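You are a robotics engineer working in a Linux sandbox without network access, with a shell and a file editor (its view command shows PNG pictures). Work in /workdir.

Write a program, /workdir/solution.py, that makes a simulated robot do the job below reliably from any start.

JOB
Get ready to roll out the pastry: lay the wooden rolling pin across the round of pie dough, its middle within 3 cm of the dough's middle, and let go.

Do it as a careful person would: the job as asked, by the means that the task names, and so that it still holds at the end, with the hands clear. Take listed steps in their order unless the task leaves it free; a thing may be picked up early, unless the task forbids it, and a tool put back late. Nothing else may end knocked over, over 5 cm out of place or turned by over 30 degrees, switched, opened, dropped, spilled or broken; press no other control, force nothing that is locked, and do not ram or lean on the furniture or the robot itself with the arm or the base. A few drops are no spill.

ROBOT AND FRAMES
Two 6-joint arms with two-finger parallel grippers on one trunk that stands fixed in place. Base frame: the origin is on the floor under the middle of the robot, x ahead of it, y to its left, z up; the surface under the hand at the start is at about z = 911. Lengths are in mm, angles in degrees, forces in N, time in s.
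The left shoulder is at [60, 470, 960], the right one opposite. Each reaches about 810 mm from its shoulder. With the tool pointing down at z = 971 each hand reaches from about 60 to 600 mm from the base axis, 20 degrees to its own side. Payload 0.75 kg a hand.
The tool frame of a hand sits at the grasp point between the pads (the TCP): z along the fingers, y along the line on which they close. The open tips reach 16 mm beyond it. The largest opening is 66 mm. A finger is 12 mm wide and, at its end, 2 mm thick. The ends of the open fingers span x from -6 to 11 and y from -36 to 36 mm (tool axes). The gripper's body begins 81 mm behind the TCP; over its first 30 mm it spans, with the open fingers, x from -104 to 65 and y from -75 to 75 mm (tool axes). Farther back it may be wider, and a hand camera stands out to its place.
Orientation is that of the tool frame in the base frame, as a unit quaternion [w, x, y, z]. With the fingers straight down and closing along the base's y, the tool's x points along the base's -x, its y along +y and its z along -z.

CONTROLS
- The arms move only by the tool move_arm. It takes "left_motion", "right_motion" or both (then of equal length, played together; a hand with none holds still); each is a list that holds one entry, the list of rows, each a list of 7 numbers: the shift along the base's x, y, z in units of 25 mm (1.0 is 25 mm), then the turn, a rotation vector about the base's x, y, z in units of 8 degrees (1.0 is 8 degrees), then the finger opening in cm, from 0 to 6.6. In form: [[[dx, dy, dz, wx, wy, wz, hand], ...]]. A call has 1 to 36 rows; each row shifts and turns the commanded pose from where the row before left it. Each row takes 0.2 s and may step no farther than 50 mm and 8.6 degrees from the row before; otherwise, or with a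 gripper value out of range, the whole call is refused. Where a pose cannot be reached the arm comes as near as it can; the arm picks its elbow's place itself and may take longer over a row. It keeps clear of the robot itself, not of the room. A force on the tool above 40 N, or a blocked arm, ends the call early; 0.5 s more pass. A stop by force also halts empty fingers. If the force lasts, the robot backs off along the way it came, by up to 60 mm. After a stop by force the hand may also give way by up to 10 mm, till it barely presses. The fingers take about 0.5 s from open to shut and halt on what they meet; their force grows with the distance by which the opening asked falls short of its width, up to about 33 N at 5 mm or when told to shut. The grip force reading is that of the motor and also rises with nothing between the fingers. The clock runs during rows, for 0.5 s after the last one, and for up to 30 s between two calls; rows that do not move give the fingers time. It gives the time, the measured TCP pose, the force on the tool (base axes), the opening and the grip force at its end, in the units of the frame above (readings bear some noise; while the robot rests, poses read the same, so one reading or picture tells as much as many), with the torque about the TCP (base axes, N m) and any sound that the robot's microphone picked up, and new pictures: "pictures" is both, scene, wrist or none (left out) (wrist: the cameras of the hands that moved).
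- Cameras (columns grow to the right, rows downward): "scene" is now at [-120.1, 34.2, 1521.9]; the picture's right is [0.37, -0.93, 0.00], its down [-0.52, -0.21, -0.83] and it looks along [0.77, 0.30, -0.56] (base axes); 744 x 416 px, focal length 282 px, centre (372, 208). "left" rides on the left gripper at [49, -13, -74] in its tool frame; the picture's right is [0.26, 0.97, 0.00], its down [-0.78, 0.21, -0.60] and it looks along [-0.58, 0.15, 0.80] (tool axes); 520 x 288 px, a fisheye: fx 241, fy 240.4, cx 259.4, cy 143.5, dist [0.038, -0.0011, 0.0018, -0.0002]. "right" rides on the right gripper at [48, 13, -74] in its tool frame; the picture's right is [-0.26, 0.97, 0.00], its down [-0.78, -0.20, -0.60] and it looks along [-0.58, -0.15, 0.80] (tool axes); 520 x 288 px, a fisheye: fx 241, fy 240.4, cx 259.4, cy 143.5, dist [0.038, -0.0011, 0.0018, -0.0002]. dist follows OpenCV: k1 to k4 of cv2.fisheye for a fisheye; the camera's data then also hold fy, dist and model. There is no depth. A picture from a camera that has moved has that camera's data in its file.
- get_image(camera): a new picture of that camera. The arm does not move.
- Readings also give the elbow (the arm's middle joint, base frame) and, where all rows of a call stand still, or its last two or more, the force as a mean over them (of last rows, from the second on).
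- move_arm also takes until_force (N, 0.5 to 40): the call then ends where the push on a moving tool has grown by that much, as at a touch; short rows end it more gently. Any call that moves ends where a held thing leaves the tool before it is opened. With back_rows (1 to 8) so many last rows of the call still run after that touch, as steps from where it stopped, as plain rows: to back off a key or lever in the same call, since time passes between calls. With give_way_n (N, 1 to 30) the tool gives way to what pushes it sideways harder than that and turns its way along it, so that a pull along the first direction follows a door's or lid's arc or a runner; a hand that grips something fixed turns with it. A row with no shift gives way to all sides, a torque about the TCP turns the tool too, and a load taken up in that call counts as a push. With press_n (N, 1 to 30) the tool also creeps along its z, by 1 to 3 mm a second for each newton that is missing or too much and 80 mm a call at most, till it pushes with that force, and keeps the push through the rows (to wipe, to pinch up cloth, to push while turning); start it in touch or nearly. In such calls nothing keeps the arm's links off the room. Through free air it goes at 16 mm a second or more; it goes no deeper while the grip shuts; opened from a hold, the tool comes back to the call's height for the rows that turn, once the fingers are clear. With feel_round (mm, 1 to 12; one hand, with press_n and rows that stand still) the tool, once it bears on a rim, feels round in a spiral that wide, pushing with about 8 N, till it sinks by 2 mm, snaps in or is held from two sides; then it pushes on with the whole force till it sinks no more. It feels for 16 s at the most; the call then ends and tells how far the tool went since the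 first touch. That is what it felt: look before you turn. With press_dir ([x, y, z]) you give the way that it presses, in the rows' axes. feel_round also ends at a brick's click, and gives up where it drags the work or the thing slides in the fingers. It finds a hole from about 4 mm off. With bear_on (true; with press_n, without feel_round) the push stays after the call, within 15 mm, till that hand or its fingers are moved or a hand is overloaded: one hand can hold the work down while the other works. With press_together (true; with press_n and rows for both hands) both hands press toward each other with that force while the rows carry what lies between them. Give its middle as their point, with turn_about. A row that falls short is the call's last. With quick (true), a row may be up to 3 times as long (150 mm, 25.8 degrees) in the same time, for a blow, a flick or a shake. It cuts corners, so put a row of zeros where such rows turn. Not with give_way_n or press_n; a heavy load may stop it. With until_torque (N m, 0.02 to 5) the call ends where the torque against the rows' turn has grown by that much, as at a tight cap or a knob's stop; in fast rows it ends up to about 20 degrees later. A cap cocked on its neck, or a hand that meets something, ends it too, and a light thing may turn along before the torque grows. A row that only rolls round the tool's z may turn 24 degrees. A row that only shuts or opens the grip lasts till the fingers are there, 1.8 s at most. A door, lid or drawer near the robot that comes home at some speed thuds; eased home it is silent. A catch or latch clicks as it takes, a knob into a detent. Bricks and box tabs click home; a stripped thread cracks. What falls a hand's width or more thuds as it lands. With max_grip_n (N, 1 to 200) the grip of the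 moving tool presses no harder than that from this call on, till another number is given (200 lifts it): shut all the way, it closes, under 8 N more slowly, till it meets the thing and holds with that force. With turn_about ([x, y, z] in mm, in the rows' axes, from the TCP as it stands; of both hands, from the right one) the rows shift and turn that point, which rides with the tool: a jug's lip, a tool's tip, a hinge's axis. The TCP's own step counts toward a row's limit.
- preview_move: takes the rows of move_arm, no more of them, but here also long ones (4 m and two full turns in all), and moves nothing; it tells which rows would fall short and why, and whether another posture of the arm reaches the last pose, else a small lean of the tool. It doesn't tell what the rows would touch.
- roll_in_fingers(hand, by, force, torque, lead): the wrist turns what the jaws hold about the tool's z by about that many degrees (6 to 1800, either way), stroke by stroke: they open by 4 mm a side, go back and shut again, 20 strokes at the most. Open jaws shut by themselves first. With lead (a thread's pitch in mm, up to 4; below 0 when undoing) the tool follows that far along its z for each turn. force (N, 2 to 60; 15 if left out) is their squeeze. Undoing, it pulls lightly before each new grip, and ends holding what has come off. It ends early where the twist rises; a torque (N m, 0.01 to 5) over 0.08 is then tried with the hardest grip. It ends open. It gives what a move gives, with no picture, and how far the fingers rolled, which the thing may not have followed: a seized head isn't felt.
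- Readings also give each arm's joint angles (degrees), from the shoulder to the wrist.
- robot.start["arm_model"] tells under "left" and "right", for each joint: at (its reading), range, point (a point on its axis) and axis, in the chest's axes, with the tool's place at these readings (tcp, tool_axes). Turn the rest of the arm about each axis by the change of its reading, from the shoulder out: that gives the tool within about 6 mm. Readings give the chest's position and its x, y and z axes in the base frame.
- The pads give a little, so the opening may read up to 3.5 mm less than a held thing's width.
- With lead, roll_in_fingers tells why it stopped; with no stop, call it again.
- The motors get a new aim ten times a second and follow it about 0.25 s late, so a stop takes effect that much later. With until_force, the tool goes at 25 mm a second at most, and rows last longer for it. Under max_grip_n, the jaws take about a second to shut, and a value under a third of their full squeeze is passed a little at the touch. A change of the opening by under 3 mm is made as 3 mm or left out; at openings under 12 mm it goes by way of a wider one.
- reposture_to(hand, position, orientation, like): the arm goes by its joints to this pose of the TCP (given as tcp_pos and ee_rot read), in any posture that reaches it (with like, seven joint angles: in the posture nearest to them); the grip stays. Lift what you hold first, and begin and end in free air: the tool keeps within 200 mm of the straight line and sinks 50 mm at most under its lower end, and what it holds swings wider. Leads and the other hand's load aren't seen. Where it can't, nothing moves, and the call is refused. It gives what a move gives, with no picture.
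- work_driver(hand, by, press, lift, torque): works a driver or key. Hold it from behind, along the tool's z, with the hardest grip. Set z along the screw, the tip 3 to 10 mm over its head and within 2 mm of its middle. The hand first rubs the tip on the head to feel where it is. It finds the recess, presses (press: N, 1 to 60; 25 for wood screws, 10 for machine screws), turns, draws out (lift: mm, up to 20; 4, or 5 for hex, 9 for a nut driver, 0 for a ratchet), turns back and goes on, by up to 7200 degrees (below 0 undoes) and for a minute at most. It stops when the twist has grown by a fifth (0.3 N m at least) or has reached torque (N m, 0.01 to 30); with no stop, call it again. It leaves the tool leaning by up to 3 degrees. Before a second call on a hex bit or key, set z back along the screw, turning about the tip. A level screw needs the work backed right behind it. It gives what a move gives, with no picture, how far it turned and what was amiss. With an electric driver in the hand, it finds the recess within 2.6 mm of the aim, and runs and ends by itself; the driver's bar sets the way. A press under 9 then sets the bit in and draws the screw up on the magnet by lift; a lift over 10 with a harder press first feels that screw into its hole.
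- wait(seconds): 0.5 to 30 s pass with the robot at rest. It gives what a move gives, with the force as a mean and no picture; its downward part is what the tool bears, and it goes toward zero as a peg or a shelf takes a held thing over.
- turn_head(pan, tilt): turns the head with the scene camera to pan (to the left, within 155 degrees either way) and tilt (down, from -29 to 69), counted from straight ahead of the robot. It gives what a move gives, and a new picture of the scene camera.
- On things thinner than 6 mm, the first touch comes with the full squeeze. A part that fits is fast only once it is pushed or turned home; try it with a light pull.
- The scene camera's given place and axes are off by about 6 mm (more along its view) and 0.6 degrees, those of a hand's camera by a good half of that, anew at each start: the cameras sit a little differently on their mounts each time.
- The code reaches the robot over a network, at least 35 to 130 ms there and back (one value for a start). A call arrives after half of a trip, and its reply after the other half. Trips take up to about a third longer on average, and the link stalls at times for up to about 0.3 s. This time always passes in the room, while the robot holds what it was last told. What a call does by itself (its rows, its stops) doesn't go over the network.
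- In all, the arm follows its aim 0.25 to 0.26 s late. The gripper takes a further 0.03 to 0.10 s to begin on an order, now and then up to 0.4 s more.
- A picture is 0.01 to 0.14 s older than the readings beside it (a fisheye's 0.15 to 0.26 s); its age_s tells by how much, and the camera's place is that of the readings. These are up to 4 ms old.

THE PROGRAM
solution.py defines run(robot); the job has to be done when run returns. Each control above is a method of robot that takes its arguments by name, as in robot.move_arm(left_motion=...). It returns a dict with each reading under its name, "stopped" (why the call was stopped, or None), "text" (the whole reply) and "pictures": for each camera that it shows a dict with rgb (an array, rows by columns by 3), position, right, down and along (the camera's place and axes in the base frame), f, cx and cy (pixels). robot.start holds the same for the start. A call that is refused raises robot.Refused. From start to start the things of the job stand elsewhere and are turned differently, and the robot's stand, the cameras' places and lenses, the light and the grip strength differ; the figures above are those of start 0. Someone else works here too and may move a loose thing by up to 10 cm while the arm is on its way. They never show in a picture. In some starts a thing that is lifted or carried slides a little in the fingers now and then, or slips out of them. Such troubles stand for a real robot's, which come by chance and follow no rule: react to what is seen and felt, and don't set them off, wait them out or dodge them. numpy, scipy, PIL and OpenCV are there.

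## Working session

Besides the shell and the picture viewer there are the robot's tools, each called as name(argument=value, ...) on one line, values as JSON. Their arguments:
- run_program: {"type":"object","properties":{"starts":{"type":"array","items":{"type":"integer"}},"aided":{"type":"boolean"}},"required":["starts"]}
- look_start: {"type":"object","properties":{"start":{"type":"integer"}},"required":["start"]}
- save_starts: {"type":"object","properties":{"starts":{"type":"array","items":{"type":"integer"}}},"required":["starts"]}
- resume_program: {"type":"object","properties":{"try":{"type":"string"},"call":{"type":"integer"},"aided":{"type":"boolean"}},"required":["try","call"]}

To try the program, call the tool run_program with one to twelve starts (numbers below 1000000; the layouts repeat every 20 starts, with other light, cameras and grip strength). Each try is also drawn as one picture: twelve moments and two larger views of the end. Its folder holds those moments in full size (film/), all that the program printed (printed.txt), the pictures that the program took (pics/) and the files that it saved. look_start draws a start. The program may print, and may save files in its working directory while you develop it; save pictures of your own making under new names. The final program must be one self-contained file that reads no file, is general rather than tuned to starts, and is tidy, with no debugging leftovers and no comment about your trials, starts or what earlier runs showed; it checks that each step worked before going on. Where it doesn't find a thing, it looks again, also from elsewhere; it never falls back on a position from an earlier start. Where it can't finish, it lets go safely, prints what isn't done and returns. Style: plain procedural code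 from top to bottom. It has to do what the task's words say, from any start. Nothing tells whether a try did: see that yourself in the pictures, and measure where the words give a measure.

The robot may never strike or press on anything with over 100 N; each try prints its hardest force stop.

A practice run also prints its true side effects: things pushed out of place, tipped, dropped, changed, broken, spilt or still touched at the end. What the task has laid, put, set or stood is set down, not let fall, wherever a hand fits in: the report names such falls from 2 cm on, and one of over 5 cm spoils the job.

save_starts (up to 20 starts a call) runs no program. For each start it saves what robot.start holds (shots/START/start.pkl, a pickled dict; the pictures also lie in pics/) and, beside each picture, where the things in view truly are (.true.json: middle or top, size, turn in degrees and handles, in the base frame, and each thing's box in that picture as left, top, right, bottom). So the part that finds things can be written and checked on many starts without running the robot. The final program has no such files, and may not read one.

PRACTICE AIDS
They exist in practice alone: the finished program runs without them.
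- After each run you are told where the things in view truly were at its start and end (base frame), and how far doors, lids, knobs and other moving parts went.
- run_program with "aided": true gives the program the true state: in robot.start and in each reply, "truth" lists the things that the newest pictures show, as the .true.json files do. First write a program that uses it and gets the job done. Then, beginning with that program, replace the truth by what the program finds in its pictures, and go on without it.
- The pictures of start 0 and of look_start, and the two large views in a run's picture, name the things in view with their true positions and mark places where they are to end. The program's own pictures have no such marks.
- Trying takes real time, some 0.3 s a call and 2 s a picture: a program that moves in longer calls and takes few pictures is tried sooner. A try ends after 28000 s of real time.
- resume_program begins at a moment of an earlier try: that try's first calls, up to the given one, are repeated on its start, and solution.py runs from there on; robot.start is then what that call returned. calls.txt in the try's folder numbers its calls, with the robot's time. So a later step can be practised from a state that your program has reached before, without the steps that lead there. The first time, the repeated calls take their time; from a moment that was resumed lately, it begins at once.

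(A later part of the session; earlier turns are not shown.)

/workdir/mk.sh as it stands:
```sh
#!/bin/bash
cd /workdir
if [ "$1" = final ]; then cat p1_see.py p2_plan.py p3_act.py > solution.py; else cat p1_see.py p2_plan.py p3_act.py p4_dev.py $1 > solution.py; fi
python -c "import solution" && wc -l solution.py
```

View /workdir/runs/017_start202/film.png

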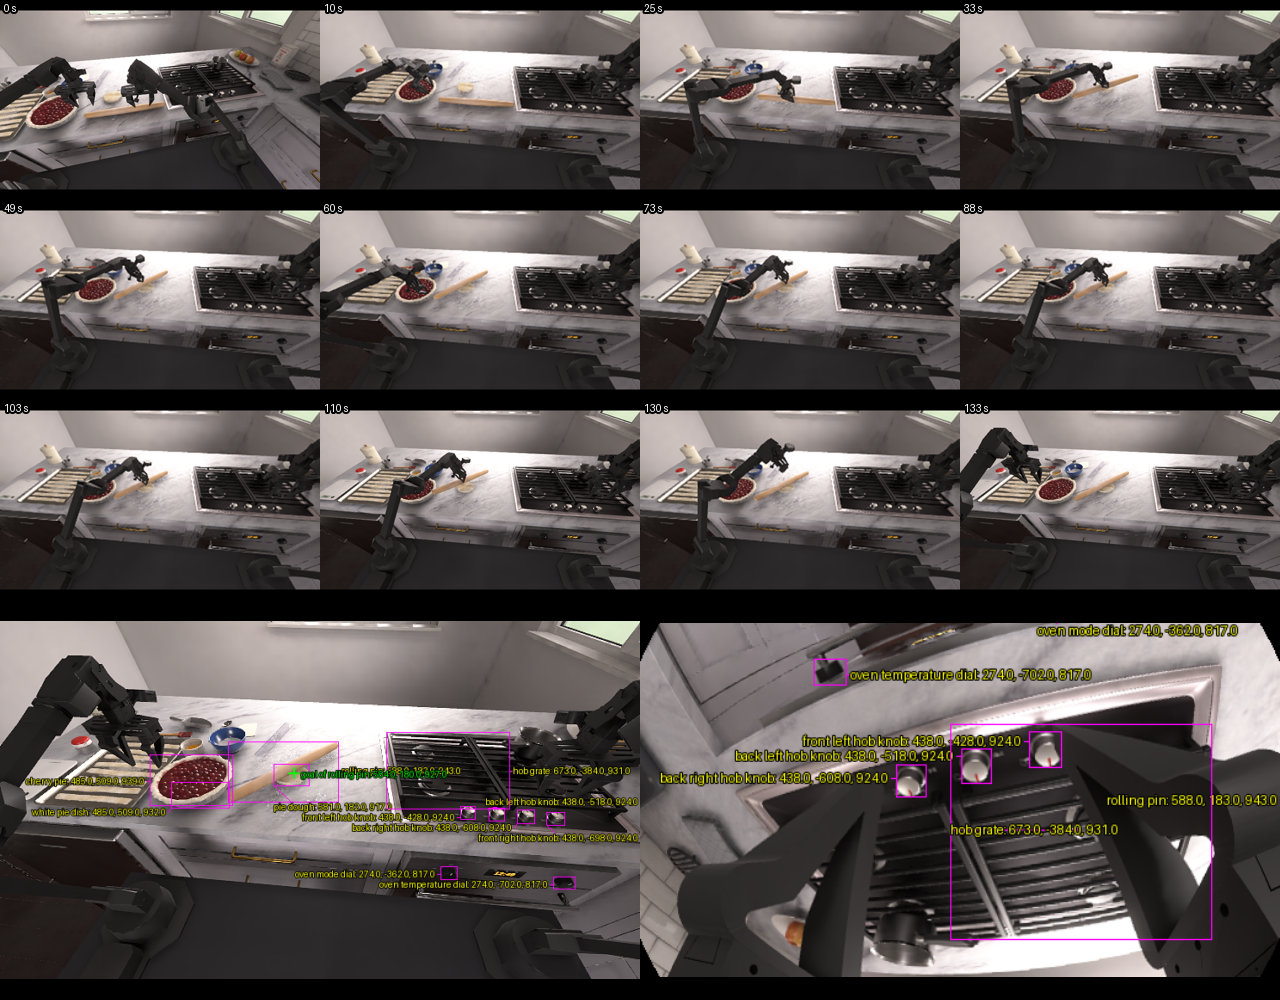

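```bash
cd /workdir && ls runs/017_start202 runs/017_start202/pics runs/017_start202/film && cat runs/017_start202/printed.txt && cut -c1-220 runs/017_start202/calls.txt; cat p4_dev.py; cat tr.py
```

```text
runs/017_start202:
calls.txt
film
film.png
pics
printed.txt
solution.py

runs/017_start202/film:
00_0s.png
01_10s.png
02_25s.png
03_33s.png
04_49s.png
05_60s.png
06_73s.png
07_88s.png
08_103s.png
09_110s.png
10_130s.png
11_133s.png

runs/017_start202/pics:
000_left.json
000_left.png
000_right.json
000_right.png
000_scene.json
000_scene.png
002_scene.json
002_scene.png
005_left.json
005_left.png
008_left.json
008_left.png
008_scene.json
008_scene.png
012_left.json
012_left.png
012_scene.json
012_scene.png
020_left.json
020_left.png
021_scene.json
021_scene.png
030_scene.json
030_scene.png
042_scene.json
042_scene.png
045_left.json
045_left.png
048_left.json
048_left.png
048_scene.json
048_scene.png
051_left.json
051_left.png
051_scene.json
051_scene.png
060_left.json
060_left.png
073_left.json
073_left.png
084_left.json
084_left.png
086_scene.json
086_scene.png
091_scene.json
091_scene.png
103_scene.json
103_scene.png
The pin lies across the dough, 6 mm from its middle.
1 3.1 s move_arm
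2 4.3 s turn_head
3 8.2 s move_arm
4 9.2 s move_arm
5 10.1 s move_arm
6 13.4 s move_arm
7 14.4 s move_arm
8 15.6 s move_arm
9 16.4 s move_arm
10 18.3 s move_arm
11 19.3 s move_arm
12 20.7 s move_arm
13 21.7 s move_arm
14 23.1 s move_arm
15 24.2 s move_arm
16 25.2 s move_arm
17 26.1 s move_arm
18 27.7 s move_arm
19 27.9 s get_image
20 29.0 s move_arm
21 30.9 s move_arm
22 32.5 s move_arm
23 33.3 s move_arm
24 34.4 s move_arm
25 35.6 s move_arm
26 36.4 s move_arm
27 36.4 s get_image
28 40.3 s move_arm
29 43.9 s move_arm
30 45.9 s move_arm
31 46.6 s move_arm
32 47.6 s move_arm
33 48.5 s move_arm
34 49.5 s move_arm
35 51.2 s move_arm
36 53.8 s move_arm
37 54.8 s turn_head
38 58.6 s move_arm
39 59.5 s move_arm
40 60.5 s move_arm
41 63.8 s move_arm
42 64.7 s move_arm
43 66.2 s move_arm
44 67.3 s move_arm
45 68.3 s move_arm
46 70.5 s move_arm
47 71.4 s move_arm
48 72.4 s move_arm
49 73.4 s move_arm
50 74.7 s move_arm
51 75.7 s move_arm
52 76.6 s move_arm
53 78.2 s move_arm
54 81.9 s move_arm
55 85.5 s move_arm
56 86.8 s move_arm
57 87.8 s move_arm
58 88.8 s move_arm
59 89.7 s move_arm
60 91.1 s move_arm
61 92.1 s move_arm
62 92.8 s move_arm
63 94.4 s move_arm
64 98.1 s move_arm
65 101.7 s move_arm
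66 103.5 s move_arm
67 104.4 s move_arm
68 105.4 s move_arm
69 106.3 s move_arm
70 107.7 s move_arm
71 108.7 s move_arm
72 110.2 s move_arm
73 110.4 s get_image
74 111.5 s move_arm
75 113.1 s move_arm
76 114.0 s move_arm
77 115.6 s move_arm
78 115.7 s get_image
79 119.6 s move_arm
80 123.2 s move_arm
81 124.5 s move_arm
82 125.3 s move_arm
83 126.0 s move_arm
84 127.0 s move_arm
85 128.1 s move_arm
86 129.8 s move_arm
87 132.4 s move_arm
88 133.4 s turn_head


# ---- DEV LOGGING
import pickle, sys, copy, traceback
_run = run
LOG = []
class _R:
    def __init__(s, r): s.r = r; s.start = r.start; s.Refused = r.Refused
    def __getattr__(s, n):
        f = getattr(s.r, n)
        def g(**k):
            fr = sys._getframe(1); names = []; loc = {}
            while fr and fr.f_code.co_name != '_dev':
                names.append(fr.f_code.co_name)
                for key in ('targets', 'grips', 'pin'):
                    if key in fr.f_locals and key not in loc: loc[key] = copy.deepcopy(fr.f_locals[key])
                if fr.f_locals.get('scene') and 'scene' not in loc:
                    loc['scene'] = copy.deepcopy({a: b for a, b in fr.f_locals['scene'].items() if a in ('pin', 'dough')})
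                fr = fr.f_back
            if n == 'move_arm' and 'let_go' in names and 'hold_still' in names: k['pictures'] = 'scene'
            out = f(**k)
            LOG.append(('/'.join(names[::-1][1:]), dict(out, _call=n, _args=k, _loc=loc)))
            return out
        return g
def _dev(robot):
    LOG.append(('start', dict(robot.start, _call='start', _args={}, _loc={})))
    try:
        _run(_R(robot))
    finally:
        pickle.dump(LOG, open('log.pkl', 'wb'))
run = _dev
import sys,glob,pickle,numpy as np
from lib_exp import pose,thing,reach
np.set_printoptions(precision=1,suppress=True,linewidth=250)
f=lambda a,p=0:'['+' '.join('%.*f'%(p,x) for x in a)+']'
L=pickle.load(open(sorted(glob.glob(f'runs/{sys.argv[1]}/log.pkl'))[-1],'rb'))
lo,hi=(int(sys.argv[2]),int(sys.argv[3])) if len(sys.argv)>2 else (0,999)
last=None
for i,(t,r) in enumerate(L):
    if not lo<=i<=hi: continue
    s=f"{i} {r.get('time_s','')} {t[:24]}"
    loc=r['_loc']
    g=loc.get('grips')
    if g:
        d=' '.join(f"{x['hand'][0]} s{x['along']:.0f} l{x['lean']} sh{f(x['shift'])} tu{f(x['turn'].as_rotvec(degrees=True))}" for x in g)
        if d!=last: print('   GRIPS',d);last=d
    for h in('left','right'):
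        if h+'_motion' in r['_args']:
            p,R=pose(r,h);s+=f" |{h[0]} {f(p)}"
            if h in loc.get('targets',{}): s+=f" e{f(p-loc['targets'][h][0])}"
            s+=f" F{f(r[h+'_contact_force'])} o{r[h+'_opening']:.0f}"
    a=thing(r,'rolling pin');b=thing(r,'pie dough')
    if a and r.get('pictures'): s+=f" PIN{f(a['centre'])} y{a.get('yaw',0)%180:.0f} t{a.get('tilt')}"
    if b and r.get('pictures'): s+=f" D{f(b['centre'][:2])}"
    if r.get('stopped'): s+=' STOP '+r['stopped'][:90]
    print(s)
```

```bash
cd /workdir && cat > t20.py <<'E'
import sys,json,numpy as np,cv2
from PIL import Image
import solution as S
def load(p):
    d=json.load(open(p+'.json')); d={k:(np.array(v) if isinstance(v,list) else v) for k,v in d.items()}
    d['rgb']=np.array(Image.open(p+'.png').convert('RGB')); return d
if __name__=='__main__':
    b='runs/017_start202/pics/'
    print(open(b+'002_scene.json').read())
    ims=[]
    for n in ('002','021','030','042','086','103'):
        im=np.array(Image.open(b+n+'_scene.png').convert('RGB'))[120:260,240:460]
        ims.append(cv2.resize(im,None,fx=3,fy=3,interpolation=cv2.INTER_CUBIC))
    Image.fromarray(np.vstack([np.hstack(ims[:2]),np.hstack(ims[2:4]),np.hstack(ims[4:])])).save('v202.png')
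E
python t20.py; cat lib_exp.py | head -40
```

```text
{"position": [-122.1, 8.8, 1504.8], "right": [0.1031, -0.9947, 0.0], "down": [-0.7043, -0.073, -0.7061], "along": [0.7023, 0.0728, -0.7081], "f": 279.3, "cx": 372.0, "cy": 208.0, "age_s": 0.04}
import numpy as np, pickle
from scipy.spatial.transform import Rotation as Rot
np.set_printoptions(precision=1,suppress=True,linewidth=200)
def pose(r,h):
    q=r[h+'_ee_rot']
    return np.array(r[h+'_tcp_pos'],float),Rot.from_quat([q[1],q[2],q[3],q[0]])
def thing(r,n):
    t=r.get('truth') or []
    if isinstance(t,dict): t=t.get('things',[])
    for o in t:
        if o['name']==n: return o
def show(tag,r,h):
    p,R=pose(r,h)
    M=R.as_matrix()
    print(tag,'t',r['time_s'],'p',p,'z',np.round(M[:,2],3).tolist(),'y',np.round(M[:,1],3).tolist(),'F',r[h+'_contact_force'],'M',r[h+'_moment'],'open',r[h+'_opening'],r[h+'_gripper_force'],'q',r[h+'_joint angles'],'stop',r['stopped'])
    a=thing(r,'rolling pin');b=thing(r,'pie dough')
    if a: print('      pin',a['centre'],a.get('yaw'),a.get('tilt'),a.get('foot_top_z'))
    if b: print('      dough',b['centre'],b.get('top_z'))
def rows(p0,R0,p1,R1,op,step=30,turn=8,still=0):
    d=p1-p0;w=(R1*R0.inv()).as_rotvec(degrees=True)
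    n=int(max(1,np.ceil(np.linalg.norm(d)/step),np.ceil(np.linalg.norm(w)/turn)))
    return [[*(d/n/25),*(w/n/8),op/10]]*n+[[0,0,0,0,0,0,op/10]]*still
def down(yaw):
    return Rot.from_euler('z',yaw,degrees=True)*Rot.from_matrix(np.diag([-1.,1,-1]))
SH={'left':np.array([60,470,960.]),'right':np.array([60,-470,960.])}
def tool(psi,al,be):
    return Rot.from_euler('z',psi,degrees=True)*Rot.from_euler('x',be,degrees=True)*Rot.from_euler('y',-al,degrees=True)*down(0)
def reach(h,p,R): return np.linalg.norm(p-200*R.as_matrix()[:,2]-SH[h])
CMD={};OFF={}
def go(robot,tag,T,op,pic='scene',step=20,still=1,**k):
    n=1;D={}
    for h,(p,R) in T.items():
        o=OFF.setdefault(h,np.zeros(6))
        p=p+o[:3];R=Rot.from_rotvec(o[3:],degrees=True)*R
        d=p-CMD[h][0];w=(R*CMD[h][1].inv()).as_rotvec(degrees=True)
        D[h]=(d,w);CMD[h]=(p,R)
        n=int(max(n,np.ceil(np.linalg.norm(d)/step),np.ceil(np.linalg.norm(w)/min(8,step/3))))
    m={h+'_motion':[[[float(v) for v in (*(d/n/25),*(w/n/8),op/10)]]*n+[[0,0,0,0,0,0,op/10]]*still] for h,(d,w) in D.items()}
    r=robot.move_arm(**m,pictures=pic,**k)
    for h,(p,R) in T.items():
```

View /workdir/v202.png

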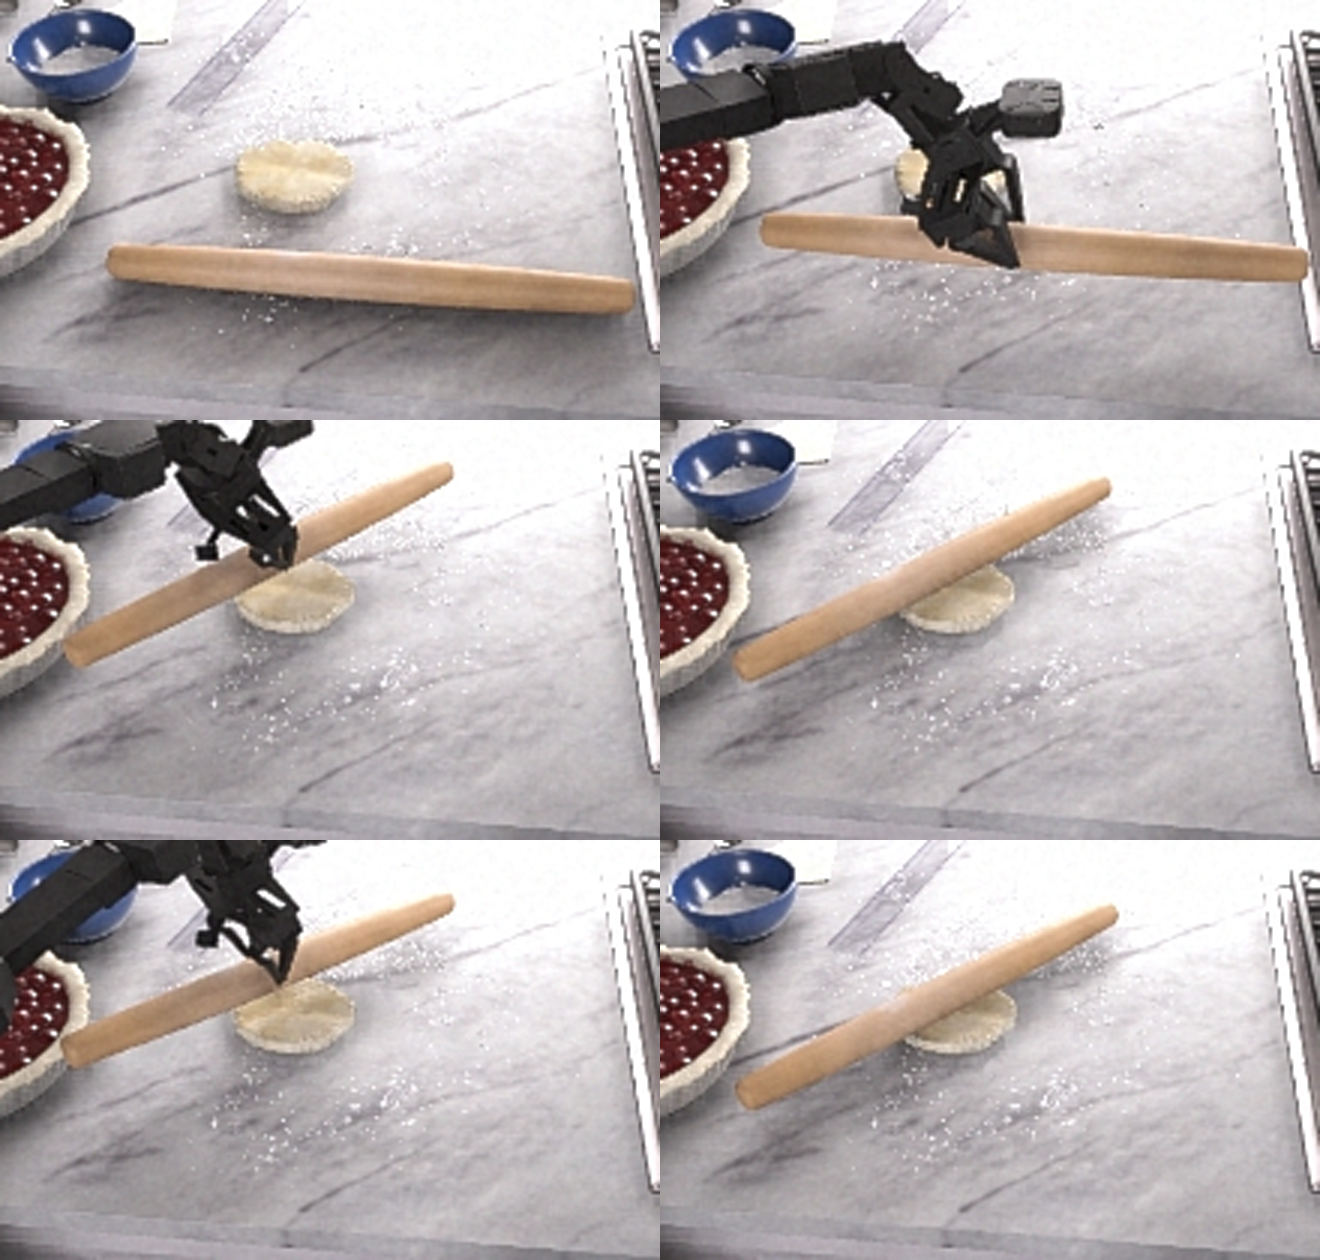

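```bash
cd /workdir && ls runs | cut -c1-3 | uniq -c; cat sm.py; python sm.py '014*' | cut -c1-330 | head -60
```

```text
      1 002
      1 003
      2 004
      1 005
     12 006
      2 009
      1 010
      1 011
      1 012
      1 013
     12 014
      9 015
      8 016
     12 017
import sys,glob,pickle,numpy as np
from lib_exp import pose,thing,reach
f=lambda a,p=0:'['+' '.join('%.*f'%(p,x) for x in a)+']'
for fn in sorted(glob.glob(f'runs/{sys.argv[1]}/log.pkl'),key=lambda f:(f[:8],int(f.split('start')[1].split('/')[0]))):
    L=pickle.load(open(fn,'rb'));s=fn.split('/')[1];last=None;lg=None
    for i,(t,r) in enumerate(L):
        g=r['_loc'].get('grips')
        if g:
            d=' '.join(f"{x['hand'][0]}{abs(x['along']):.0f}/{x['lean']}" for x in g)
            if d!=lg: s+=' <'+d+'>';lg=d
        if r.get('stopped'): s+=f" #{i}STOP:{r['stopped'][:40]}"
        a=thing(r,'rolling pin');b=thing(r,'pie dough')
        if a and b and r.get('pictures'):
            v=np.r_[a['centre'],b['centre'][:2]]
            if last is None or np.abs(v-last).max()>1.5:
                s+=f" {i}{t[0]}:{f(v[:2]-v[3:])}z{v[2]:.0f}"
                if last is not None and np.abs(v-last)[3:].max()>3: s+='D'+f((v-last)[3:])
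                last=v
    print(s,'yaw',a and a['yaw']%180)
014_start41 0s:[-278 44]z931 <l195/28 r195/10> 21c:[0 2]z969 24l:[5 -1]z945 yaw 96.0
014_start43 0s:[-149 -28]z931 <l195/0 r195/0> 14l:[-162 -28]z931 21s:[-159 -28]z931 37c:[4 3]z972 43c:[-6 0]z973 48l:[-5 0]z943 <l0/0> 80c:[298 431]z991 94c:[-32 -16]z971 108c:[307 429]z984 #111STOP:stopped in row 2 (left hand): the force  #113STOP:stopped in row 2 (left hand): the force  116l:[331 384]z937 yaw 76.0
014_start44 0s:[-152 -7]z931 <l135/0 r195/10> 18c:[0 3]z969 23c:[-14 5]z970 27l:[-15 5]z941 yaw 74.0
014_start45 0s:[-163 -133]z931 <l0/28> 24c:[7 5]z971 29c:[-3 1]z972 32c:[-11 -10]z970 36l:[-13 -11]z943 yaw 141.0
014_start46 0s:[-221 34]z931 <l195/0 r195/10> #9STOP:stopped in row 1 (right hand): the force #11STOP:stopped in row 2 (right hand): the force #27STOP:stopped in row 2 (right hand): the force 57c:[-2 1]z969 61l:[3 1]z943 yaw 88.0
014_start47 0s:[-299 45]z931 <l0/28> 25c:[-9 -6]z975 29l:[-7 -10]z944 yaw 130.0
014_start48 0s:[-162 -95]z931 <l0/28> 23c:[-1 4]z968 27l:[2 3]z944 yaw 123.0
014_start49 0s:[-236 59]z931 <l135/0 r195/10> 22c:[6 0]z974 26c:[-3 6]z975 30l:[-4 9]z945 yaw 55.0
014_start50 0s:[-204 83]z931 <l195/0 r195/20> 20c:[-4 -3]z970 24c:[-19 -3]z969 30c:[-24 -26]z969 34l:[-24 -30]z942 yaw 78.0
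014_start51 0s:[-119 -133]z931 <l0/20> 23c:[4 7]z969 27l:[7 8]z944 57c:[-13 -3]z978 60c:[-20 -11]z974 64l:[-22 -11]z944 89c:[-4 -1]z973 93l:[-2 0]z944 yaw 139.0
014_start52 0s:[-186 -99]z931 <l135/0 r195/28> 22c:[-6 -4]z975 33c:[-77 -69]z975 37c:[-37 -28]z978 44c:[-87 -77]z974 48l:[-89 -80]z938 <l0/0> 81c:[-6 -3]z968 85l:[-7 -4]z941 yaw 41.0
014_start53 0s:[-139 97]z931 <l195/0 r165/0> 24c:[2 -4]z969 28l:[4 -3]z945 yaw 67.0
```

```bash
cd /workdir && ./mk.sh
```

```text
751 solution.py
```

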